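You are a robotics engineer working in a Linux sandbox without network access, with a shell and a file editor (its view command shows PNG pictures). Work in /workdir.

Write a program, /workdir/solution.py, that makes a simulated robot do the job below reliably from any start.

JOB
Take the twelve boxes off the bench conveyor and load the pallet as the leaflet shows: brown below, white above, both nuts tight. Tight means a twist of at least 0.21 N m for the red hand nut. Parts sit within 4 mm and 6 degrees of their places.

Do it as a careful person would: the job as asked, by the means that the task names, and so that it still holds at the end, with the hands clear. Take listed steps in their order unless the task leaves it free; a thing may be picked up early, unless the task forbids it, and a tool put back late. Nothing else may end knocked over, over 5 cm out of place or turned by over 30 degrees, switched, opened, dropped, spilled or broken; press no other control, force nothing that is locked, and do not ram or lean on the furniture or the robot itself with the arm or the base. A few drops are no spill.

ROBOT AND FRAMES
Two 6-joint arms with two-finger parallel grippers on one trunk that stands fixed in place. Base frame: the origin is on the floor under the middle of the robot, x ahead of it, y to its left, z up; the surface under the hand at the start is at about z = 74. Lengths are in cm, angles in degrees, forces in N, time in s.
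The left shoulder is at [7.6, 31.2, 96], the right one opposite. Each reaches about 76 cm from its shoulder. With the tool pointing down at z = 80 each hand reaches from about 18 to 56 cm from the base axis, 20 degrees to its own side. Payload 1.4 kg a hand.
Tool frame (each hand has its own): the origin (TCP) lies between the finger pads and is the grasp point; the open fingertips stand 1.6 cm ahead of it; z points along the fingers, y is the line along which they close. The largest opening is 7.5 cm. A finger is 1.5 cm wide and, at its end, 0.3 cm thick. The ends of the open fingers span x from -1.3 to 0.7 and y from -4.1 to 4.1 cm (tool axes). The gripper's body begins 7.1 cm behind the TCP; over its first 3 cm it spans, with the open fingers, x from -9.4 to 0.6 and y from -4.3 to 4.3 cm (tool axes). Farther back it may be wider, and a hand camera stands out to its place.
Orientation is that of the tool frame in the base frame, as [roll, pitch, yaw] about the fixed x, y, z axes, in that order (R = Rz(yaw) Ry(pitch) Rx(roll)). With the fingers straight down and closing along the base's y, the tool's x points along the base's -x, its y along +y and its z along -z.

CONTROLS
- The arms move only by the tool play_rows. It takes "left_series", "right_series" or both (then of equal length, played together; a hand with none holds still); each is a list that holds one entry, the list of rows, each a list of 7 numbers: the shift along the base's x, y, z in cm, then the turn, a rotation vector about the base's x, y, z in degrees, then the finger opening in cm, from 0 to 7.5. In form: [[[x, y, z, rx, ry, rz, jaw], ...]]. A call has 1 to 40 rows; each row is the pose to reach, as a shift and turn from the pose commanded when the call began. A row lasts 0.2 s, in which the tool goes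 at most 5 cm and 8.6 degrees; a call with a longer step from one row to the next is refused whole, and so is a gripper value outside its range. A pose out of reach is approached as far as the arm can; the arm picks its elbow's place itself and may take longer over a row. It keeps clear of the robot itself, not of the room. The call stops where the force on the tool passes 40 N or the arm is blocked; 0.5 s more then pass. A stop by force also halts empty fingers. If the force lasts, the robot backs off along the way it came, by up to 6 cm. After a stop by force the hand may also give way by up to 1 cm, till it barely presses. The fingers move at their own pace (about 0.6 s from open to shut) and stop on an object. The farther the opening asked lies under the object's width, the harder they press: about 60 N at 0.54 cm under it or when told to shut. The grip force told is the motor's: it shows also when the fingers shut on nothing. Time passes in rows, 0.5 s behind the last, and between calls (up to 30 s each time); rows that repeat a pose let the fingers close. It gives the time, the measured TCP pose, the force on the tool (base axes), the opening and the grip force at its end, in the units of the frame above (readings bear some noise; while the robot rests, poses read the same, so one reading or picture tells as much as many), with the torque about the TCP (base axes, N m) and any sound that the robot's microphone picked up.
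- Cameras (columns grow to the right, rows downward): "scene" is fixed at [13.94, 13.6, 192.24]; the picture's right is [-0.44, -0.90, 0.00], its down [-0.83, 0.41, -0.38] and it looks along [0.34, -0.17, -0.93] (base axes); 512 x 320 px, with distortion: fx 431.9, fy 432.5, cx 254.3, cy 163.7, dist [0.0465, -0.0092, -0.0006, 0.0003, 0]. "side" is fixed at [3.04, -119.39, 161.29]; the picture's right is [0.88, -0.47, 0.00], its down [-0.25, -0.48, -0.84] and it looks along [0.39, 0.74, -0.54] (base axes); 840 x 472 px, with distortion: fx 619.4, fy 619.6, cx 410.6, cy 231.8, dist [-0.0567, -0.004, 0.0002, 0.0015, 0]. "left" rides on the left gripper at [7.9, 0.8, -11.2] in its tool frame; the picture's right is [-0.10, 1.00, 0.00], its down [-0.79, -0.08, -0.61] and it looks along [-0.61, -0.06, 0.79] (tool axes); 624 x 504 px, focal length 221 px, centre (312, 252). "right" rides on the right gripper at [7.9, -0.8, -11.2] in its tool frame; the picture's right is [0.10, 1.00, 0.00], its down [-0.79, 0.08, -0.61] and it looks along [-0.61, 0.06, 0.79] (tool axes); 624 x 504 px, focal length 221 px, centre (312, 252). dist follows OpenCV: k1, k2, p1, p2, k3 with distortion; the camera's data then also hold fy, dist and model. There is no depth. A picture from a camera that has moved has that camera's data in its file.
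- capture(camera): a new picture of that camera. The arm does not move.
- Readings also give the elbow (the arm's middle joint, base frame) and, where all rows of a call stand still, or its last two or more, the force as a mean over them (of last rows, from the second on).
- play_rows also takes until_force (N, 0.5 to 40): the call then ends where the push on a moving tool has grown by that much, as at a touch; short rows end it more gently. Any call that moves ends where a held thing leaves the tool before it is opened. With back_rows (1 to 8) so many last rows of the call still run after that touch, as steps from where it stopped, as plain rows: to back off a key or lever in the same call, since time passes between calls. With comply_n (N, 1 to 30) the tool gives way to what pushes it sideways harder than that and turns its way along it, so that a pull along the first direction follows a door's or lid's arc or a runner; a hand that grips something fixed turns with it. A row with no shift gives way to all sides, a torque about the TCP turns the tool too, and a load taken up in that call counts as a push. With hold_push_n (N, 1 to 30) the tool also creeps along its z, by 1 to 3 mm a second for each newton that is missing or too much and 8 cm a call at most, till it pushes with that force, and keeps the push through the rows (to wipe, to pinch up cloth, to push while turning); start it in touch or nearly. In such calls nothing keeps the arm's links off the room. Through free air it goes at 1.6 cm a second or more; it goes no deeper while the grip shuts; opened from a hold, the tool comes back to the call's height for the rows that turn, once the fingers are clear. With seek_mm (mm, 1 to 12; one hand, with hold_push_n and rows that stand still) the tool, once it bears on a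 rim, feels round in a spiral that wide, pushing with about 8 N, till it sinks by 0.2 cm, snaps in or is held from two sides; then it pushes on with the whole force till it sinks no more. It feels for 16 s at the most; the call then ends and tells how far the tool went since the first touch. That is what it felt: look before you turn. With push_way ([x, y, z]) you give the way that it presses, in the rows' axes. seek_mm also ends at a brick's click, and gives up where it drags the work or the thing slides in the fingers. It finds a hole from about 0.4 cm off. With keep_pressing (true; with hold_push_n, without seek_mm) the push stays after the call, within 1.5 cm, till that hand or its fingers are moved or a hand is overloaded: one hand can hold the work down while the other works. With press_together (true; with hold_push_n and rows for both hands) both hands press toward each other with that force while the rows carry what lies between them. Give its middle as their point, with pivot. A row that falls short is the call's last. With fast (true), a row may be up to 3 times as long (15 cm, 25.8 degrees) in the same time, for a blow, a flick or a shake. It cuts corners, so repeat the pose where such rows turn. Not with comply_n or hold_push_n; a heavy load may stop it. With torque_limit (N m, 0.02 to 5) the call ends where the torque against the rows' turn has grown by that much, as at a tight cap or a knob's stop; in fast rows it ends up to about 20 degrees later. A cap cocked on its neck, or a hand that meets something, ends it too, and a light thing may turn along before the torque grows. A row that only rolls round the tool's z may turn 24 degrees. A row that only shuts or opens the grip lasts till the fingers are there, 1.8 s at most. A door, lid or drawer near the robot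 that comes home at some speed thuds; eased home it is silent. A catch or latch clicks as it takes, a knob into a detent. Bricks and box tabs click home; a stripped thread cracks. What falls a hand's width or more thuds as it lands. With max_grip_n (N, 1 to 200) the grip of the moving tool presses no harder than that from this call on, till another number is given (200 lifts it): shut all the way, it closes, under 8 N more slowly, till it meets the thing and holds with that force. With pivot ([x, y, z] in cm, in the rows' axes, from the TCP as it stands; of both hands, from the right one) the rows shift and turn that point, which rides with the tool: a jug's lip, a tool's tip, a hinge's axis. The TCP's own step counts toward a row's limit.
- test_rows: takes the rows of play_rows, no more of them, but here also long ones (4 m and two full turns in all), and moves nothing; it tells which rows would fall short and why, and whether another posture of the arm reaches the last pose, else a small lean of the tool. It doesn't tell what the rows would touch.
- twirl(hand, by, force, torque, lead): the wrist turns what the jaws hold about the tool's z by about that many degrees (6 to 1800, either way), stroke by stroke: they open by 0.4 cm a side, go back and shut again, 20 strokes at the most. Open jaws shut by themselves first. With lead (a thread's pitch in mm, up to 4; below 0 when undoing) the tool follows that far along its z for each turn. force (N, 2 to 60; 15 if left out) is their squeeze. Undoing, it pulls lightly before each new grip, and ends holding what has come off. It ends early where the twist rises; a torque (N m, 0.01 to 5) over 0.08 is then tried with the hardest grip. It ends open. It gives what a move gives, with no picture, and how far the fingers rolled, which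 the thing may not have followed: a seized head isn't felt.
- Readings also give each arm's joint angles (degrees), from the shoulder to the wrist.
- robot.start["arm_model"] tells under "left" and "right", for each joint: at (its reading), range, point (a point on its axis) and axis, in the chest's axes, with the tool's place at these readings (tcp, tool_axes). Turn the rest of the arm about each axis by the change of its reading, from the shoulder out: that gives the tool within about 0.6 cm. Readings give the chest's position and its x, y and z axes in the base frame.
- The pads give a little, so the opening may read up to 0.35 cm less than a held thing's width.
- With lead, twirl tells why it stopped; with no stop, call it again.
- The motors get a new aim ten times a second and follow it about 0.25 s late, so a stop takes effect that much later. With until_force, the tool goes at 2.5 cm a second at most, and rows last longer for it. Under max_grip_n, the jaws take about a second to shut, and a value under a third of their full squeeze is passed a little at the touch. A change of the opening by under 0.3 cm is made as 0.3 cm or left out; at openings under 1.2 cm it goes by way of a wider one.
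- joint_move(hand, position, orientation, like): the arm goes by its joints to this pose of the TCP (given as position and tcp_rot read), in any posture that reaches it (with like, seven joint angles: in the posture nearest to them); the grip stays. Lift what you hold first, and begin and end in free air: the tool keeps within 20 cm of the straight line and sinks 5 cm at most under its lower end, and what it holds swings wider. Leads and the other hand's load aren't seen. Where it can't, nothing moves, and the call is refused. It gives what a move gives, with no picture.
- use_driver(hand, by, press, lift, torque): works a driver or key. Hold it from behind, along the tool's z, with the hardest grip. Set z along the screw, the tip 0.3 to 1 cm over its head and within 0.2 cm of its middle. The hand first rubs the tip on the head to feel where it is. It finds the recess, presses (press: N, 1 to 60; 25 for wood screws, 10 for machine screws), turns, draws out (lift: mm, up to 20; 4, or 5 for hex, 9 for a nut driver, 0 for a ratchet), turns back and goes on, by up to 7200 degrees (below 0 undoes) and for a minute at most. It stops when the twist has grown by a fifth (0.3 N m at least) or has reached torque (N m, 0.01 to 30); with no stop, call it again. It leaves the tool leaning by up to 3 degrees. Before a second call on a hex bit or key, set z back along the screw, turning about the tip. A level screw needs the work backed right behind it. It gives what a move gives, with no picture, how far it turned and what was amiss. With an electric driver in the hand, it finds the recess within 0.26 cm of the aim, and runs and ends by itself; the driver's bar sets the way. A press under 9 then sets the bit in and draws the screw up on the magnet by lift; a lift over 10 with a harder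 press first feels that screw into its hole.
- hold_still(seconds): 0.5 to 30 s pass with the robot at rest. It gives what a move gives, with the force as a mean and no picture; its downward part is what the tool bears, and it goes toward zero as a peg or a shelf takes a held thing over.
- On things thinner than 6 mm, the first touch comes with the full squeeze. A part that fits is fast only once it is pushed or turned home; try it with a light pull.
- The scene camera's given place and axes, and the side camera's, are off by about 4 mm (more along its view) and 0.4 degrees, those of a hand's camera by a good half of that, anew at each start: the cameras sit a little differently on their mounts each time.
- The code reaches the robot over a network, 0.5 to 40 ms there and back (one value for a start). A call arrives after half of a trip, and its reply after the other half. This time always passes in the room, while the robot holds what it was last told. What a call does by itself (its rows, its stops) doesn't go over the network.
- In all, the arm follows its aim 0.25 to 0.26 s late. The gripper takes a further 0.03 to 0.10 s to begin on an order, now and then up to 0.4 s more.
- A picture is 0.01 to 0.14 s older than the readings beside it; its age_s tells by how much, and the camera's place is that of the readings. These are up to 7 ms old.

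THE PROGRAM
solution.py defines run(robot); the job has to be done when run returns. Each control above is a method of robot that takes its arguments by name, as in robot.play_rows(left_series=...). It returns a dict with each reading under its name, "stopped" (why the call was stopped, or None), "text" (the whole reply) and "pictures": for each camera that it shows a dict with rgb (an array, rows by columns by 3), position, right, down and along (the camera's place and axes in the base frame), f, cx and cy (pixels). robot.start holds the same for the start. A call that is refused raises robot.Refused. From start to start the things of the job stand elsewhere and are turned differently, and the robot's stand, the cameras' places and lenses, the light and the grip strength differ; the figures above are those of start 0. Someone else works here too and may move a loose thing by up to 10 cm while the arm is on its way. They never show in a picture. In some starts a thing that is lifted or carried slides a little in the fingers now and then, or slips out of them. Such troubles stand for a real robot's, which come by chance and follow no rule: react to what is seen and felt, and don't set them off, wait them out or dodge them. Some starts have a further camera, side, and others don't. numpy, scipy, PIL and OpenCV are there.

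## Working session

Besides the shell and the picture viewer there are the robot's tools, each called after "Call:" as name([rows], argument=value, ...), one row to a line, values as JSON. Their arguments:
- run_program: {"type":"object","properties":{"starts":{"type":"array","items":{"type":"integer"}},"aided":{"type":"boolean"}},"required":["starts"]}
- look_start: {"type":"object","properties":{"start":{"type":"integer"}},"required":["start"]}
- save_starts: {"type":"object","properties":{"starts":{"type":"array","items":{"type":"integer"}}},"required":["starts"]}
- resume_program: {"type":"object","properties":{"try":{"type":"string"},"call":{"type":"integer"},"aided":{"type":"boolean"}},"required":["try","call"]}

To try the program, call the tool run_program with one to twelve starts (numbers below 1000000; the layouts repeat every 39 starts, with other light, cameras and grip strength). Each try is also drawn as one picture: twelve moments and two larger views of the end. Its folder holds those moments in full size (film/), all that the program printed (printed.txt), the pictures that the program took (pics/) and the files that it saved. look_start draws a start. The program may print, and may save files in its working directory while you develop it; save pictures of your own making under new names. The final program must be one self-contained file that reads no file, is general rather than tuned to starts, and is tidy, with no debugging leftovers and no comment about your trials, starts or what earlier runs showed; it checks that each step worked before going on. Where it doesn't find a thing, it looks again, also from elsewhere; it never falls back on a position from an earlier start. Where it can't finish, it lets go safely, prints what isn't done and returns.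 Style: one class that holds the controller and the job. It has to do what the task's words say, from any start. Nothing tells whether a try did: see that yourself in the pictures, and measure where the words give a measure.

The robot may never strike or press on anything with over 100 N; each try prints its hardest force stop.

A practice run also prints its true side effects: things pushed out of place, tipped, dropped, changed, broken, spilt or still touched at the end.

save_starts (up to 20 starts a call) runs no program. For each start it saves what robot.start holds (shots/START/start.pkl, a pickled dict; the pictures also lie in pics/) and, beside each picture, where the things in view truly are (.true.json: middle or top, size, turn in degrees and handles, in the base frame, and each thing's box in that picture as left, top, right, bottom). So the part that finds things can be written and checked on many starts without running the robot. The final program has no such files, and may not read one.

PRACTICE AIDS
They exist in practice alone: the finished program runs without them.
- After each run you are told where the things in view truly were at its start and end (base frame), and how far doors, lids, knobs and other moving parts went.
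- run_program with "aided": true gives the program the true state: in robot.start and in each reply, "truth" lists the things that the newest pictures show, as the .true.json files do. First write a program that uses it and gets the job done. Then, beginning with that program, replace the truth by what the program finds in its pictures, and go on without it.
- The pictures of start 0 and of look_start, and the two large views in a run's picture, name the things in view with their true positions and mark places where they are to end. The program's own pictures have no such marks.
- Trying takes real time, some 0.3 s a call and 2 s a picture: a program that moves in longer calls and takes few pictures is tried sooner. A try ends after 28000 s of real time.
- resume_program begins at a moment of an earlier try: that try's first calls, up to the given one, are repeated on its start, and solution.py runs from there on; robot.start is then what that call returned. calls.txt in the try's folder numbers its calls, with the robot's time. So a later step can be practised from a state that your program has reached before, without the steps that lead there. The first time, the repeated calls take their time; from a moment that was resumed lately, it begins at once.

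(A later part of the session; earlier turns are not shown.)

```bash
cd /workdir/src; cat p9_job.py p8_pallet.py p8a_nuts.py devtail.py x2.py
```

```text
    # ---- the job

    def survey(self):
        """Find everything on the bench, and learn the arms' errors from pictures of it."""
        if "rack" not in self.parts:
            self.put("bench", shift(50, 0, BENCH_TOP + ROD_TOP + 1), 0.1)    # stay above whatever may stand there
            for hand in SIDE:
                self.park(hand)
            self.put("bench", shift(54, -18, BENCH_TOP), 0.1)
            self.find(["rack"])
        self.find(MOVABLE)
        for hand in SIDE:
            for point in self.lookouts(hand)[:2]:
                self.peer_at(point, [hand])
        view = self.overview()
        drawing = self.draw(view)
        loose = np.append(np.isin(self.parts, MOVABLE), False)[drawing.owner][drawing.ids[::2, ::2]]
        self.home, self.backdrop = self.world("pallet"), view.rgb * (view.clear & ~loose)[..., None]

    def seats(self, parent, places, height, entry):
        """Seats on the pallet or the plate, the farthest first. entry is the height at which their guides begin."""
        T = self.world(parent)
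        return [Record(parent=parent, local=shift(*place, height), entry=entry)
                for place in sorted(places, key=lambda place: -(T[:2, :2] @ place) @ (1, 0.1))]

    def carry_out(self, move):
        """Make a planned move, unless a closer look shows that the part lies otherwise."""
        if np.isinf(move.cost):
            raise RuntimeError("a part is in the way and cannot be moved")
        say('MOVE', move.hand, move.name, self.world(move.name)[:2, 3], '->', move.seat.parent, move.seat.local[:2, 3], 'cost', move.cost, 'grip', move.grip[:3, 3], move.grip[:3, 2], 'pitch', norm(difference(move.grip, move.approach)[3:]), 'open', move.opening)  # DEV
        if self.come_over(move.hand, move.name, move.approach, move.opening) and not self.sits(move.name, move.seat):
            self.pick(move)
            self.place(move.hand, move.name, move.seat)
            say('  sits', self.sits(move.name, move.seat), self.off)  # DEV

    def stow(self, names, *where):
        """Carry out a step of the leaflet: bring these parts into their seats, and look them over."""
        checked = False
        for _ in range(3 * len(names) + 6):
            seats = self.seats(*where)
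            sitting = np.array([[self.sits(name, seat) for seat in seats] for name in names])
            loose = [name for name, row in zip(names, sitting) if not row.any()]
            if loose:
                urgent = [name for name in loose if self.astray(name)]
                self.carry_out(self.next_move(urgent or loose, seats[sitting.any(0).argmin()]))
            elif not checked:
                for name in names:
                    self.put(name, self.world(name), SET_DOWN, seats[0].parent)
                self.examine(*names)
            else:
                self.stowed += names
                return
            checked = not loose
        raise RuntimeError(f"a {kind_of(names[0])} part does not stay in its seat")

    def astray(self, name):
        """Whether a part lies on the pallet or on the bench, where loading others would wall it in."""
        points = carry(inverse(self.world("pallet")) @ self.world(name), hull_points(kind_of(name)))
        on_pallet = (np.abs(points[:, :2]) < np.array(SIZE["pallet"][:2]) / 2).all(1).any()
        return on_pallet or points[:, 2].mean() < BELT + 0.5

    def persist(self, step, *arguments):
        """Carry out a step. After trouble, stand clear, look at everything and go on. Tells whether it worked."""
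        for attempt in range(12):
            try:
                if attempt:
                    self.stand_clear()
                if attempt and self.home is not None:
                    self.take_stock()
                step(*arguments)
                return True
            except (RuntimeError, self.robot.Refused) as trouble:
                print("Trouble:", trouble)
                self.balked += [self.world(hand) for hand in SIDE if not self.parked(hand)]
        return False

    def steps(self):
        return [("survey the bench", self.survey),
                ("bring the pallet within reach", self.draw_up_pallet),
                ("load the brown boxes", self.stow, BOXES[:6], "pallet", POCKETS, DECK, POCKET_DEPTH),
                ("lay the plate on", self.stow, ["plate"], "pallet", [(0, 0)], PLATE_LEVEL, ROD_TOP - PLATE_LEVEL),
                ("load the white boxes", self.stow, BOXES[6:], "plate", POCKETS, SIZE["plate"][2], POCKET_DEPTH),
                ("set the corner posts", self.stow, POSTS, "pallet", SOCKETS, DECK, SOCKET_DEPTH),
                ("lay the lid on", self.stow, ["lid"], "pallet", [(0, 0)], LID_LEVEL, ROD_TOP - LID_LEVEL),
                ("put the nuts on", self.stow, NUTS, "pallet", RODS, NUT_LEVEL + THREAD_RUN, NUT[2] - THREAD_RUN),
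                ("tighten the first nut", self.tighten, RODS[0]),
                ("tighten the second nut", self.tighten, RODS[1]),
                ("put the pallet back", self.push_back_pallet),
                ("clear the hands", self.stand_clear)]

    def work(self, steps):
        while steps and self.persist(*steps[0][1:]):
            say('DONE', steps[0][0])  # DEV
            del steps[0]
        if steps:
            print("Not done:", "; ".join(step[0] for step in steps))
            with suppress(RuntimeError, self.robot.Refused):
                self.stand_clear()


def run(robot):
    loader = PalletLoader(robot)
    loader.work(loader.steps())

    # ---- shifting the pallet

    def haul(self, holds, costs, width, motion):
        """Slide the pallet. holds are tool poses on it; the fingers pinch a width there, or else push."""
        T, others, options = self.world("pallet"), self.solids(["pallet"]), []
        ends, overshot = (moved(T, share * motion) @ holds for share in (1, 1 + 1.5 / norm(motion[:3]).clip(1)))
        for hand in SIDE:
            cost, opening = self.stances(hand, T @ holds, backed(T @ holds, HOVER), width + 0 * costs, self.solids())
            cost += costs + self.stances(hand, ends, overshot, width + 0 * costs, others)[0]
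            options.append((cost.min(), hand, holds[cost.argmin()], opening[cost.argmin()]))
        cost, hand, hold, opening = min(options)
        say('HAUL', hand, motion, 'cost', cost, hold[:3, 3], hold[:3, 2], hold[:3, 1], opening)  # DEV
        if np.isinf(cost):
            raise RuntimeError("no arm can get at the pallet")
        if not self.come_over(hand, "pallet", hold, opening if width else 0):
            return
        T = self.world("pallet")
        self.reach_down(hand, T @ hold)
        if width:
            self.close_on(hand, "pallet", width, GRIP_FORCE["pallet"])
        self.doubt("pallet", HAULED)
        relief = 0
        for share in np.linspace(0.1, 1.2, 12).clip(0, 1):    # each step makes up for what the joints gave
            before = self.world(hand)
            reply = self.glide(hand, shift(z=relief) @ moved(T, share * motion) @ hold, pace=2)
            if not width:    # a pushing arm sags, and would press the pallet onto the bench
                relief = np.clip(0.15 * reply[hand + "_wrist_force"][2], 0, 0.9)
            self.local["pallet"] = shift(*difference(before, self.world(hand))[:2]) @ self.local["pallet"]
            say('  haul', share, difference(moved(T, share * motion) @ hold, self.world(hand)), reply[hand + '_wrist_force'], self.opening[hand])  # DEV
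        self.trim[hand] = np.zeros(6)
        self.let_go(hand, opening)
        self.take_stock()
        say('  hauled', difference(T, self.world("pallet")))  # DEV

    def draw_up_pallet(self):
        """Draw the empty pallet up by a corner socket, if its far side is hard to reach."""
        holds = np.array([shift(*socket, DECK + 0.7) @ spin(z=yaw) @ spin(x=pitch) @ spin(y=tilt) @ FINGERTIPS_DOWN
                          for socket, yaw, pitch, tilt in product(SOCKETS, (0, 180), range(-36, 37, 4), (-8, 0, 8))])
        motions = np.array([(-x, 0, 0, 0, 0, turn) for x in np.arange(0, 14, 0.5) for turn in (0, -4, 4, -9, 9)])
        for _ in range(6):
            T = self.world("pallet")
            goals = moved(T, motions)
            gaps = clearance(carry(goals, hull_points("pallet")), 0, self.solids(["pallet", "bench"] + NUTS))
            sockets = carry(inverse(self.world("trunk")) @ goals, np.c_[SOCKETS, np.zeros(4)])
            beyond = sockets[..., 0].max(1) - EASY_REACH
            askew = np.interp(np.abs(difference(self.home, goals)[:, 5]), (10, 23, 40), (0, 1, 40))
            cost = beyond.clip(0) + askew + np.abs(motions) @ np.full(6, 0.15) + 1.2 * motions.any(1)
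            k = np.where(gaps >= min(gaps[0], 1.5), cost, np.inf).argmin()
            if k == 0:
                return
            lane = [("pallet", shift(0, y) @ P) for P in (T, shift(-3) @ goals[k]) for y in (-2, 2)]
            in_the_way = [name for name in NUTS
                          if clearance(self.world(name)[None, :3, 3], NUT[0] / 2, self.solids(self.parts, lane)) < 0.5]
            if in_the_way:
                self.carry_out(self.move_aside(in_the_way[0], keep_clear=lane))
            else:
                self.haul(holds, 40 * (1 + holds[:, 2, 2]), 2.6, motions[k])

    def push_back_pallet(self):
        """Push the loaded pallet back to where it stood, low down on its front."""
        spots = [(-9, 0, 1.2)] + [(-8.4, y, 4.2) for y in (-5, -2.4, 2.4, 5)]    # a runner; the boxes, above the rack
        holds = np.array([spin(z=side) @ shift(*spot) @ spin(z=yaw) @ spin(y=-lean) @ spin(z=roll) @ FINGERTIPS_DOWN
                          for side, spot, yaw, lean, roll in
                          product((-90, 90), spots, range(-30, 31, 15), range(30, 61, 5), (-90, -70, 70, 90))])
        tips = (holds @ shift(z=FINGER[0][0]))[:, :3, 3]
        for _ in range(6):
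            T = self.world("pallet")
            way = difference(T, self.home)
            distance = norm(way[:2])
            if distance < 3.8 or way[0] < 0.7 * distance:
                return
            # A push off the middle turns it back as well.
            lever = np.cross(tips @ T[:3, :3].T, way[:3])[:, 2] / distance
            costs = 1.5 * np.abs(lever - np.clip(way[5] / 3, -5, 5)) - 12 * holds[:, 2, 2]
            self.haul(holds, costs, 0, way * (1, 1, 0, 0, 0, 0) * min(distance + 1, 8) / distance)
        raise RuntimeError("the pallet does not slide back")

    # ---- tightening

    def best_stroke(self, name, seat):
        """The easiest way to turn a nut: the hand, and its poses along one stroke in the pallet's frame."""
        strokes, yaws = [], -np.arange(0, 360, 7.5)
        for hand, tilt in product(SIDE, range(-40, 1, 4)):
            holds = seat.local @ spin(z=yaws) @ shift(z=1.45 - tilt / 120) @ spin(y=tilt) @ DOWN @ shift(z=-PINCH)
            tools = self.world("pallet") @ holds
            cost, _ = self.stances(hand, tools, shift(z=1) @ tools, np.full(len(yaws), NUT[0]), self.solids([name]))
            for first, count in product(range(len(yaws)), (6, 12, 18, 24)):
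                k = (first + np.arange(count + 1)) % len(yaws)
                strokes.append(Record(cost=cost[k].max() + 120 / count + (tilt / 14) ** 2, hand=hand, holds=holds[k]))
        stroke = cheapest(strokes)
        say('STROKE', name, stroke.hand, stroke.cost, len(stroke.holds), stroke.holds[0, :3, 2])  # DEV
        if np.isinf(stroke.cost):
            raise RuntimeError(f"no arm can turn {name}")
        return stroke

    def turn_once(self, hand, name, tools, snug):
        """Grip a nut, turn it through the tool poses or till it is tight, and go back. Tells angle and twist."""
        self.close_on(hand, name, NUT[0], FULL_GRIP)
        done = twist = 0
        while done < len(tools) - 1 and twist < TIGHT:
            ahead = tools[done + 1:done + (2 if snug or twist > SNUG else 5)]
            reply = self.glide(hand, *shift(z=-0.2) @ ahead, pace=2, free=False)
            done += len(ahead)
            lag = difference(tools[done], self.world(hand))[5]
            twist = (WRIST_STIFFNESS * lag + reply[hand + "_torque"][2]) / 2
            say('  turn', done, difference(tools[done], self.world(hand)), np.array(reply[hand + "_torque"]), twist, self.opening[hand])  # DEV
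        self.glide(hand, self.world(hand), jaw=NUT[0] + 2.2, hold=1, free=False)
        self.glide(hand, *tools[done::-1], pace=2, hold=1)
        return abs(difference(tools[0], tools[1])[5]) * done, twist

    def tighten(self, rod):
        """Run the nut on a rod down and tighten it. It is done when a fresh grip at once meets that twist again."""
        def off_seat(nut):
            return (inverse(self.world("pallet") @ seat.local) @ self.world(nut))[:3, 3]

        seat = Record(parent="pallet", local=shift(*rod, NUT_LEVEL))
        name = min(NUTS, key=lambda nut: norm(off_seat(nut)))
        stroke = self.best_stroke(name, seat)
        hand, turned, angle, twists = stroke.hand, 0, 0, [0]
        self.come_over(hand, "pallet", stroke.holds[0], NUT[0] + 2.2)
        self.reach_down(hand, self.world("pallet") @ stroke.holds[0])
        while min(twists[-2:]) < TIGHT or angle > 50:
            if turned > 9 * 360:
                raise RuntimeError(f"{name} does not get tight")
            angle, twist = self.turn_once(hand, name, self.world("pallet") @ stroke.holds, twists[-1] > SNUG)
            turned += angle
            twists.append(twist)
            self.doubt(name, (0.02, 0.02, angle / 1500, 0.5, 0.5, 0))
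            if turned % 360 < angle or twist >= TIGHT:
                self.confirm(self.look(hand), "pallet")
                say('  height', turned, off_seat(name))  # DEV
        self.glide(hand, backed(self.world(hand), HOVER), hold=1)
        if off_seat(name)[2] > 0.7 * THREAD_RUN:
            raise RuntimeError(f"{name} sticks above the lid")
        print(f"{name} holds a twist of {twists[-1]:.2f} N m")


import pickle as _pk, time as _time, copy as _copy, traceback as _tb
np.set_printoptions(precision=2, suppress=True, linewidth=200)
import resource as _rs
class _Log:
    f = None
    def append(s, e):
        s.f = s.f or open('log.pkl', 'wb'); _pk.dump(e, s.f); s.f.flush()
class _Txt:
    f = None
    def append(s, e):
        s.f = s.f or open('log.txt', 'w'); s.f.write(e + '\n'); s.f.flush()
LOG, TXT, NOW = _Log(), _Txt(), dict(t=0, n=0, reply=None, back=None, rss=0)
def say(*a): TXT.append(f"{NOW['t']:.0f} #{NOW['n']} " + ' '.join(str(np.round(x, 2)) if isinstance(x, (float, np.ndarray)) else str(x) for x in a))
_print = print
def print(*a): say('PRINT', *a); _print(f"{NOW['t']:.0f}s", *a)
class Spy:
    def __init__(s, robot): s.r, s.start, s.Refused = robot, robot.start, robot.Refused; NOW['reply'] = robot.start; NOW['t'] = robot.start.get('time', 0)
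    def __getattr__(s, name):
        def call(**kw):
            rss = _rs.getrusage(0).ru_maxrss // 1024
            if rss > NOW['rss'] + 30: NOW['rss'] = rss; say('RSS', rss)
            r = getattr(s.r, name)(**kw); NOW['n'] += 1
            if name == 'capture':
                st = {k: v for k, v in vars(s.owner).items() if k != 'robot'}
                if st['backdrop'] is NOW['back']: del st['backdrop']
                NOW['back'] = s.owner.backdrop
                p = dict(r['pictures'][kw['camera']]); p['rgb'] = cv2.imencode('.png', p['rgb'][:340])[1]
                LOG.append(dict(kind='pic', cam=kw['camera'], pic=p, state=st, truth=r.get('truth'), t=NOW['t'], n=NOW['n']))
            else:
                NOW['t'], NOW['reply'] = r['time'], r
                LOG.append(dict(kind='move', name=name, kw=kw, reply={k: v for k, v in r.items() if k != 'pictures'}, t=NOW['t'], n=NOW['n']))
                extra = [l for l in r['text'].split('\n') if not l.startswith(('time', 'left_', 'right_', 'chest')) and 'joints allow' not in l and 'stops so far' not in l]
                if extra: say('ROBOT', extra)
            return r
        return call
def dev_run(robot, job):
    spy = Spy(robot); L = spy.owner = PalletLoader(spy); t0 = _time.time()
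    try: job(L)
    except Exception as e: print(repr(e), [(f.name, f.lineno) for f in _tb.extract_tb(e.__traceback__)][2:])
    _print('wall', round(_time.time() - t0), 'cpu', round(_time.process_time()), 'MB', _rs.getrusage(0).ru_maxrss // 1024)
def run(robot): dev_run(robot, job)
def job(L):
    L.work(L.steps()); L.snap('scene')
```

```bash
cd /workdir/src; cat p1_geometry.py p2_parts.py
```

```text
"""Load the coupon pallet: brown boxes, layer plate, white boxes, corner posts, lid and hand nuts.

The program keeps a 3-D model of the bench. Every picture is compared with a drawing of that model,
and a Kalman filter corrects the poses of the parts together with the errors of arms and cameras.
Grips and paths are planned in the model; each step is checked by sight and by where the hand rests.

Lengths are in cm, angles in degrees. A pose is a 4 x 4 matrix; most helpers take stacks of them.
"""
from collections import Counter
from contextlib import suppress
from itertools import product
from types import SimpleNamespace as Record

import cv2
import numpy as np
from numpy.linalg import norm, solve
from scipy.sparse.csgraph import dijkstra
from scipy.spatial.transform import Rotation

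# ------------------------------------------------------------------------------------------ poses


def vector(x, y, z):
    return np.stack(np.broadcast_arrays(x, y, z), -1).astype(float)


def pose(R=np.eye(3), p=(0, 0, 0)):
    T = np.zeros(np.broadcast_shapes(np.shape(R)[:-2], np.shape(p)[:-1]) + (4, 4))
    T[..., :3, :3], T[..., :3, 3], T[..., 3, 3] = R, p, 1
    return T


def shift(x=0, y=0, z=0):
    return pose(p=vector(x, y, z))


def spin(x=0, y=0, z=0):
    v = vector(x, y, z)
    return pose(Rotation.from_rotvec(v.reshape(-1, 3), degrees=True).as_matrix().reshape(*v.shape, 3))


def inverse(T):
    R = np.swapaxes(T[..., :3, :3], -1, -2)
    return pose(R, -(R @ T[..., :3, 3:])[..., 0])


def carry(T, points):
    """Points given in the frame T, in the frame that T is given in."""
    return points @ np.swapaxes(T[..., :3, :3], -1, -2) + T[..., None, :3, 3]


def difference(A, B):
    """Shift and rotation vector that lead from pose A to pose B, in the outer axes."""
    R = B[..., :3, :3] @ np.swapaxes(A[..., :3, :3], -1, -2)
    turn = Rotation.from_matrix(R.reshape(-1, 3, 3)).as_rotvec(degrees=True).reshape(R.shape[:-1])
    return np.concatenate([B[..., :3, 3] - A[..., :3, 3], turn], -1)


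def moved(T, step):
    """The pose T after a shift and turn such as difference gives."""
    turn = spin(step[..., 3], step[..., 4], step[..., 5])
    return pose((turn @ T)[..., :3, :3], T[..., :3, 3] + step[..., :3])


def nearest(poses, T):
    """Of several poses, the one that is turned most like T."""
    return poses[norm(difference(poses, T)[:, 3:], axis=1).argmin()]


def twist_basis(T):
    """Matrix from a small motion of the frame T, in its own axes, to that motion about the origin."""
    R = T[:3, :3]
    return np.block([[R, np.radians(np.cross(T[:3, 3], R.T).T)], [0 * R, R]])


def heading(v):
    return np.degrees(np.arctan2(v[..., 1], v[..., 0]))


def levelled(T):
    """The pose T, turned so that its most upright axis is plumb."""
    k = np.abs(T[2, :3]).argmax()
    axis = np.cross(T[:3, k] * np.sign(T[2, k]), (0, 0, 1))
    return moved(T, np.r_[0, 0, 0, np.degrees(axis) / np.sinc(np.arcsin(norm(axis)) / np.pi)])


# ------------------------------------------------------------------------------------------- arms

SIDE = {"left": 1, "right": -1}
OTHER = {"left": "right", "right": "left"}
SHOULDER = {hand: np.array([6, 30 * side, 96.0]) for hand, side in SIDE.items()}
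SHOULDER_OUT, UPPER_ARM, FOREARM, WRIST_LINK, FOREARM_BEND = 2.0, 26.4, 25.224, 7.4, np.radians(13.761)
WRIST_TO_TCP = np.array([4.4, 0, 16.63])
# Joints: swing, shoulder, elbow, wrist pitch, wrist yaw, roll.
JOINT_MIN = np.array([-120, -60, 26, -86, -84, -115.0])
JOINT_MAX = np.array([120, 115, 165, 86, 84, 115.0])
REST = {hand: np.array([92 * side, -15, 100, 75, 0, 0]) for hand, side in SIDE.items()}
FRICTION_LAG = np.array([0.18, 0.38, 0.08, 0.22, 0.2, 0.23])
FULL_OPENING, EMPTY = 7.5, 0.7    # fingers that shut farther than EMPTY hold nothing
CAMERA_PLACE, CAMERA_SLANT = np.array([7.9, 0, -11.2]), 17    # slant: from the fingers to mid-picture
DOWN = pose(np.diag([-1.0, 1, -1]))


def arm_links(hand, joints):
    """The tool's pose, and the middles of the wrist motors and of stretches of the two long links."""
    swing, shoulder, elbow, pitch, yaw, roll = np.moveaxis(np.radians(joints), -1, 0)[..., None]
    out = np.concatenate([np.cos(swing), np.sin(swing), 0 * swing], -1)
    across = np.cross((0, 0, 1), out)
    upper, fore, link = (np.sin(a) * out + np.cos(a) * (0, 0, 1) for a in
                         (shoulder, shoulder + elbow - FOREARM_BEND, shoulder + elbow + pitch))
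    at_elbow = SHOULDER[hand] + SHOULDER_OUT * out + UPPER_ARM * upper
    at_wrist = at_elbow + FOREARM * fore + WRIST_LINK * link
    z, top = np.cos(yaw) * link + np.sin(yaw) * across, np.cross(link, across)
    x = np.sin(roll) * np.cross(top, z) - np.cos(roll) * top
    R = np.stack([x, np.cross(z, x), z], -1)
    middles = [at_wrist + 5.4 * top] + [at_elbow + k * FOREARM * fore for k in (1, 0.8, 0.6, 0.4, 0.2)]
    middles += [at_elbow - k * UPPER_ARM * upper for k in (0, 0.25, 0.5)]
    return pose(R, at_wrist + R @ WRIST_TO_TCP), np.stack(middles, -2)


def forward(hand, joints):
    return arm_links(hand, joints)[0]


def backward(hand, T):
    """Joint angles for the tool pose T; NaN where it is out of reach."""
    wrist = T[..., :3, 3] - T[..., :3, :3] @ WRIST_TO_TCP - SHOULDER[hand]
    swing = np.arctan2(wrist[..., 1], wrist[..., 0])
    cos, sin = np.cos(swing)[..., None], np.sin(swing)[..., None]
    out, up = cos * T[..., 0, :3] + sin * T[..., 1, :3], T[..., 2, :3]
    across = cos * T[..., 1, :3] - sin * T[..., 0, :3]
    rise = np.arctan2(up[..., 2], out[..., 2])
    top = np.cos(rise)[..., None] * up - np.sin(rise)[..., None] * out
    reach = norm(wrist[..., :2], axis=-1) - SHOULDER_OUT - WRIST_LINK * np.cos(rise)
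    height = wrist[..., 2] - WRIST_LINK * np.sin(rise)
    straight = (reach ** 2 + height ** 2 - UPPER_ARM ** 2 - FOREARM ** 2) / (2 * UPPER_ARM * FOREARM)
    bend = np.arccos(np.where(np.abs(straight) < 1, straight, np.nan))
    shoulder = np.arctan2(reach, height) - np.arctan2(FOREARM * np.sin(bend), UPPER_ARM + FOREARM * straight)
    elbow = bend + FOREARM_BEND
    yaw, roll = np.arcsin(across[..., 2].clip(-1, 1)), np.arctan2(top[..., 1], -top[..., 0])
    return np.degrees(np.stack([swing, shoulder, elbow, np.pi / 2 - shoulder - elbow - rise, yaw, roll], -1))


def jacobian(hand, joints):
    """Shift and turn of the tool, in base axes, per degree of each joint."""
    return difference(forward(hand, joints), forward(hand, joints + 0.01 * np.eye(6))).T / 0.01


def gravity_load(hand, joints):
    """How hard the gripper's weight bears on each joint, as a lever in units of 30 cm."""
    nudged = np.asarray(joints)[..., None, :] + np.vstack([np.zeros(6), np.eye(6)])
    height = forward(hand, nudged)[..., 2, :] @ (-4.4, 0, -13, 1)
    return np.degrees(height[..., 1:] - height[..., :1]) / 30


def strain(joints):
    """Cost of a posture: it grows toward the ends of the joints' ranges and is infinite beyond."""
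    room = np.minimum((joints - JOINT_MIN) / (1, 1, 2, 1, 1, 1), JOINT_MAX - joints)
    return np.where(room > 0, 4 / (1 + room.clip(0) / 5) ** 2, np.inf).sum(-1)


# Sections of a finger in the tool frame: z, back edge x, thickness. Its front edge is at x = 0.78.
FINGER = ((1.62, -0.5, 0.26), (0.8, -1.1, 0.4), (0, -1.7, 0.5), (-1, -2.7, 0.62), (-2, -3.7, 0.85),
          (-3, -4.9, 1.15), (-4.2, -7, 1.7), (-5.7, -9.4, 2.3))
FINGERTIPS_DOWN = DOWN @ shift(z=-FINGER[0][0])
# Spheres (x, y, z, radius) that fill the gripper's body, its motor, and the camera on its stick.
GRIPPER_BODY = np.array(
    [(x, y, -7.4, 1.3) for x in np.linspace(-8, -0.6, 5) for y in (-3.1, -1, 1, 3.1)]
    + [(-4.4, 0, z, 3) for z in (-10, -12.5, -15, -17.3)] + [(-8.2, 0, -9.5, 1.7), (8.5, 0, -12, 1.5)]
    + [(x, 0, -12, 0.45) for x in range(-1, 7)])


def gripper_spheres(hand, opening):
    """Spheres in the tool frame that fill the gripper; those far from the tips get a safety margin."""
    fingers = [(x, side * (opening + t) / 2, min(z, 1.5), t / 2) for z, back, t in FINGER for side in (-1, 1)
               for x in np.linspace(back + t / 2, 0.78 - t / 2, int(1.9 + (0.78 - back - t) / max(t, 0.8)))]
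    spheres = np.vstack([fingers, GRIPPER_BODY])
    spheres[:, 1] += 0.1 * SIDE[hand] * spheres[:, 0] * (spheres[:, 2] == -12)
    spheres[:, 3] += np.interp(-spheres[:, 2], (0, 4, 7, 12), (0, 0.2, 0.6, 1.4))
    return spheres


# ------------------------------------------------------------------------------------------ parts
# A part's frame lies in the middle of its foot, with x along its length and z up.

BENCH_TOP = 74.0
BOX, POST, NUT = (10, 3.6, 5.4), (1.6, 1.6, 11.3), (3.08, 3.08, 1.65)
SIZE = {"brown": BOX, "white": BOX, "post": POST, "nut": NUT,
        "pallet": (28.4, 16.4, 2.05), "plate": (23.5, 16.05, 0.32), "lid": (28.45, 16.45, 0.33)}
HANDLE = {"plate": (1.1, 5.5, 3.4), "lid": (7.05, 1.3, 2.7)}
DECK, POCKET_DEPTH, SOCKET_DEPTH, ROD_TOP, BELT = 2.05, 0.57, 1.6, 15.55, 5.0
PLATE_LEVEL, LID_LEVEL, NUT_LEVEL = 7.55, 13.53, 13.9
THREAD_RUN = 0.72    # a nut that is dropped on a rod rests this far above the lid
POCKETS = [(u, v) for v in (5.61, 0, -5.61) for u in (-6.17, 6.17)]
SOCKETS = [(u, v) for v in (6.61, -6.61) for u in (-12.94, 12.94)]
RODS = [(0, 5.61), (0, -5.61)]
RACK_SLOTS = [(0, v) for v in (7.8, 2.6, -2.6, -7.8)]
# What belongs to the bench, as seen from the post rack that is bolted to it.
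FURNITURE = {"bench": (23.6, -6), "conveyor": (14.68, 27.6), "leaflet": (34.6, -16.1)}
BENCH_SIZE, BELT_SIZE = (63, 115), (40, 24.3)

PAINTS = {
    "void": (105, 105, 102), "bench": (148, 119, 88), "pallet": (58, 58, 59), "plate": (78, 148, 105),
    "lid": (71, 107, 175), "post": (235, 195, 55), "nut": (175, 48, 53), "brass": (190, 150, 80),
    "bore": (38, 26, 8), "brown": (164, 133, 99), "brown tape": (140, 98, 56), "white": (202, 200, 200),
    "white tape": (180, 183, 190), "steel": (110, 97, 92), "thread": (290, 285, 280), "belt": (112, 110, 112),
    "alloy": (135, 133, 135), "motor": (55, 58, 80), "card": (170, 168, 160), "hole": (100, 82, 70),
    "label": (190, 190, 190)}
SHADE = 0.5    # brightness of an upright face, as against a level one
GLARE = {"nut": 100}    # how much white a highlight may add to a glossy paint
# Paints that mirror, or often lie in shadow.
ANY_COLOUR = ["void", "brown tape", "white tape", "steel", "thread", "brass", "bore", "hole", "belt", "bench", "card"]


def rectangle(x, y, a, b, z):
    return vector(x + a / 2 * np.array([-1, 1, 1, -1]), y + b / 2 * np.array([-1, -1, 1, 1]), z)


def circle(x, y, radius, z, corners=12):
    angles = np.arange(corners) * 2 * np.pi / corners
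    radius *= 2 / (1 + np.cos(np.pi / corners))
    return vector(x + radius * np.cos(angles), y + radius * np.sin(angles), z)


def loft(lower, upper, paint):
    """Faces (corners, paint) of the solid between two outlines: top, bottom, then the sides."""
    sides = [np.array([lower[i - 1], lower[i], upper[i], upper[i - 1]]) for i in range(len(lower))]
    return [(corners, paint) for corners in [upper, lower[::-1]] + sides]


def block(x, y, a, b, low, high, paint):
    return loft(rectangle(x, y, a, b, low), rectangle(x, y, a, b, high), paint)


def cylinder(x, y, radius, low, high, paint, corners=8):
    return loft(circle(x, y, radius, low, corners), circle(x, y, radius, high, corners), paint)


def fence(x, y, a, b, low, high, wall, chamfer, paint):
    """Faces of a wall round an a x b opening, chamfered on the inside."""
    outlines = [rectangle(x, y, a + 2 * out, b + 2 * out, z) for out, z in
                ((wall, low), (wall, high), (chamfer, high), (0, high - chamfer), (0, low))]
    return [face for lower, upper in zip(outlines, outlines[1:]) for face in loft(lower, upper, paint)[2:]]


def mesh(faces):
    """Faces packed for drawing. Those of one paint in one plane, or round one cylinder, form a surface."""
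    normals = np.array([np.cross(corners, np.roll(corners, -1, 0)).sum(0) for corners, _ in faces])
    normals /= norm(normals, axis=1, keepdims=True)
    offsets = np.array([corners[0] @ n for (corners, _), n in zip(faces, normals)])
    surfaces = {}
    planes = np.c_[normals, offsets].round(2)
    planes[[paint in ("steel", "thread", "nut") for _, paint in faces] & (planes[:, 2] == 0)] = 0
    surface = [surfaces.setdefault((paint, *plane), len(surfaces)) for (_, paint), plane in zip(faces, planes)]
    return Record(points=np.vstack([corners for corners, _ in faces]), normals=normals, offsets=offsets,
                  first=np.cumsum([0] + [len(corners) for corners, _ in faces]), surface=surface,
                  paints=[s[0] for s in surfaces], facing=np.array([s[1:4] for s in surfaces]))


def body(kind):
    """The main solid of a part, by which it is searched for."""
    if kind == "rack":
        return [face for slot in RACK_SLOTS for face in block(*slot, *POST[:2], 0.5, 0.5 + POST[2], "post")]
    if kind == "nut":
        return cylinder(0, 0, NUT[0] / 2, 0, NUT[2], kind, 16)
    return block(0, 0, *SIZE[kind][:2], 1.5 if kind == "pallet" else 0, SIZE[kind][2], kind)


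def build_meshes(pockets):
    faces = {kind: body(kind) for kind in SIZE}
    for kind in ("brown", "white"):
        tape = block(0, 0, BOX[0] + 0.02, 1.4, BOX[2] - 2.05, BOX[2] + 0.01, kind + " tape")
        faces[kind] += [tape[0], tape[2], tape[4]]
    label = block(1.75, 0, 5.2, BOX[1] + 0.02, 0.93, 4.46, "label")[3][0]
    faces["brown"] += [(carry(spin(z=turn), label), "label") for turn in (0, 180)]
    for kind in ("pallet", "plate"):
        for pocket in pockets:
            faces[kind] += fence(*pocket, 10.33, 3.92, SIZE[kind][2], SIZE[kind][2] + POCKET_DEPTH, 0.38, 0.21, kind)
    for kind, (a, b, top) in HANDLE.items():
        faces[kind] += block(0, 0, a, b, SIZE[kind][2], top, kind)
        faces[kind] += [(circle(*rod, 0.55, SIZE[kind][2] + 0.01), "hole") for rod in RODS]
    for u in (-12.8, 0, 12.8):
        faces["pallet"] += block(u, 0, 2.8, 16.3, 0, 1.5, "pallet")
    for socket in SOCKETS:
        faces["pallet"] += fence(*socket, 1.72, 1.72, DECK, DECK + SOCKET_DEPTH, 0.28, 0.11, "pallet")
    for rod in RODS:
        faces["pallet"] += cylinder(*rod, 0.38, DECK, ROD_TOP - 2.05, "steel")
        faces["pallet"] += cylinder(*rod, 0.38, ROD_TOP - 2.05, ROD_TOP, "thread")
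    faces["nut"] += [(circle(0, 0, 0.66, NUT[2] + 0.01), "brass"), (circle(0, 0, 0.45, NUT[2] + 0.02), "bore")]
    faces["rack"] = block(0, 0, 3.2, 21.6, 0, 0.4, "pallet")
    for slot in RACK_SLOTS:
        faces["rack"] += fence(*slot, 1.7, 1.7, 0.4, 2.12, 0.45, 0.11, "pallet")
    faces["conveyor"] = block(0, 0, 42.4, BELT_SIZE[1], 1, BELT, "belt")
    for solid, paint in zip(SOLIDS["conveyor"][1:], ("alloy", "alloy", "alloy", "steel", "alloy", "motor")):
        faces["conveyor"] += block(*solid, paint)
    faces["bench"] = [(rectangle(0, 0, *BENCH_SIZE, 0), "bench")]
    faces["leaflet"] = [(np.array([(0, 21, 0), (0, -21, 0), (14.8, -21, 26.3), (14.8, 21, 26.3)]), "card")]
    return {kind: mesh(kind_faces) for kind, kind_faces in faces.items()}


# Blocks (x, y, length, width, bottom, top) that the arms keep clear of.
SOLIDS = {kind: [(0, 0, a, b, 0, c)] for kind, (a, b, c) in SIZE.items()}
SOLIDS["pallet"] += [(0, 0, 23.4, 15.9, 0, DECK + POCKET_DEPTH)] + [(*rod, 0.7, 0.7, 0, ROD_TOP) for rod in RODS]
SOLIDS["pallet"] += [(*socket, 2.28, 2.28, 0, DECK + SOCKET_DEPTH) for socket in SOCKETS]
SOLIDS["plate"] = [(0, 0, *SIZE["plate"][:2], 0, 0.9), (0, 0, *HANDLE["plate"][:2], 0, HANDLE["plate"][2])]
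SOLIDS["lid"] += [(0, 0, *HANDLE["lid"][:2], 0, HANDLE["lid"][2])]
SOLIDS["rack"] = [(0, 0, 3.2, 21.6, 0, 0.4), (0, 0, 2.6, 18.2, 0, 2.12)]
SOLIDS["conveyor"] = [(0, 0, 43.4, 27.2, 0, BELT), (0, 12.88, 43.4, 1.44, 0.5, 5.2), (0, -12.88, 43.4, 1.44, 0.5, 5.2),
                      (-20, 0, 0.3, 27.2, BELT, 7.4), (0, 0, 40, 0.3, BELT, 6.44),
                      (25.2, 10.6, 6.6, 6.4, 0, 7), (25, 0, 5, 15, 1, 6)]
SOLIDS["bench"] = [(0, 0, BENCH_SIZE[0], 3 * BENCH_SIZE[1], -20, 0)]
SOLIDS["leaflet"] = [(10 + 1.12 * k, 0, 20, 42, 0, 2 * k + 2) for k in range(13)]
SOLIDS["trunk"] = [(0, 0, 32.6, 90, 60, 85.3), (0, 0, 23.5, 70, 60, 98), (0, 0, 24, 24, 0, 170)]
MESHES, FAR_MESHES = build_meshes(POCKETS), build_meshes([])    # from afar the pockets do not show


def clearance(points, radii, solids):
    """Smallest gap between spheres (along the last axis but one) and blocks; at most about 6 cm."""
    flat = np.ascontiguousarray(points.reshape(-1, 3).T, np.float32)
    middle, extent = (flat.max(1) + flat.min(1)) / 2, np.ptp(flat, axis=1) / 2
    gap = np.full(flat.shape[1], 10, np.float32)
    for R, p, half in solids:
        if (np.abs(R @ middle + p[:, 0]) - np.abs(R) @ extent - half[:, 0]).max() < 6:
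            out = np.abs(R @ flat + p) - half
            gap = np.minimum(gap, np.sqrt((out.clip(0) ** 2).sum(0)) + np.minimum(out.max(0), 0))
    return (gap.reshape(points.shape[:-1]) - radii).min(-1)


def hull_points(kind, spacing=1.3):
    """A grid of points on the outside of a part's main block."""
    a, b, c = SIZE[kind]
    axes = [np.linspace(-0.5, 0.5, int(length / spacing + 1.7)) for length in (a, b, c)]
    grid = vector(*np.meshgrid(*axes)).reshape(-1, 3)
    return (grid[np.abs(grid).max(1) == 0.5] + (0, 0, 0.5)) * (a, b, c)
```

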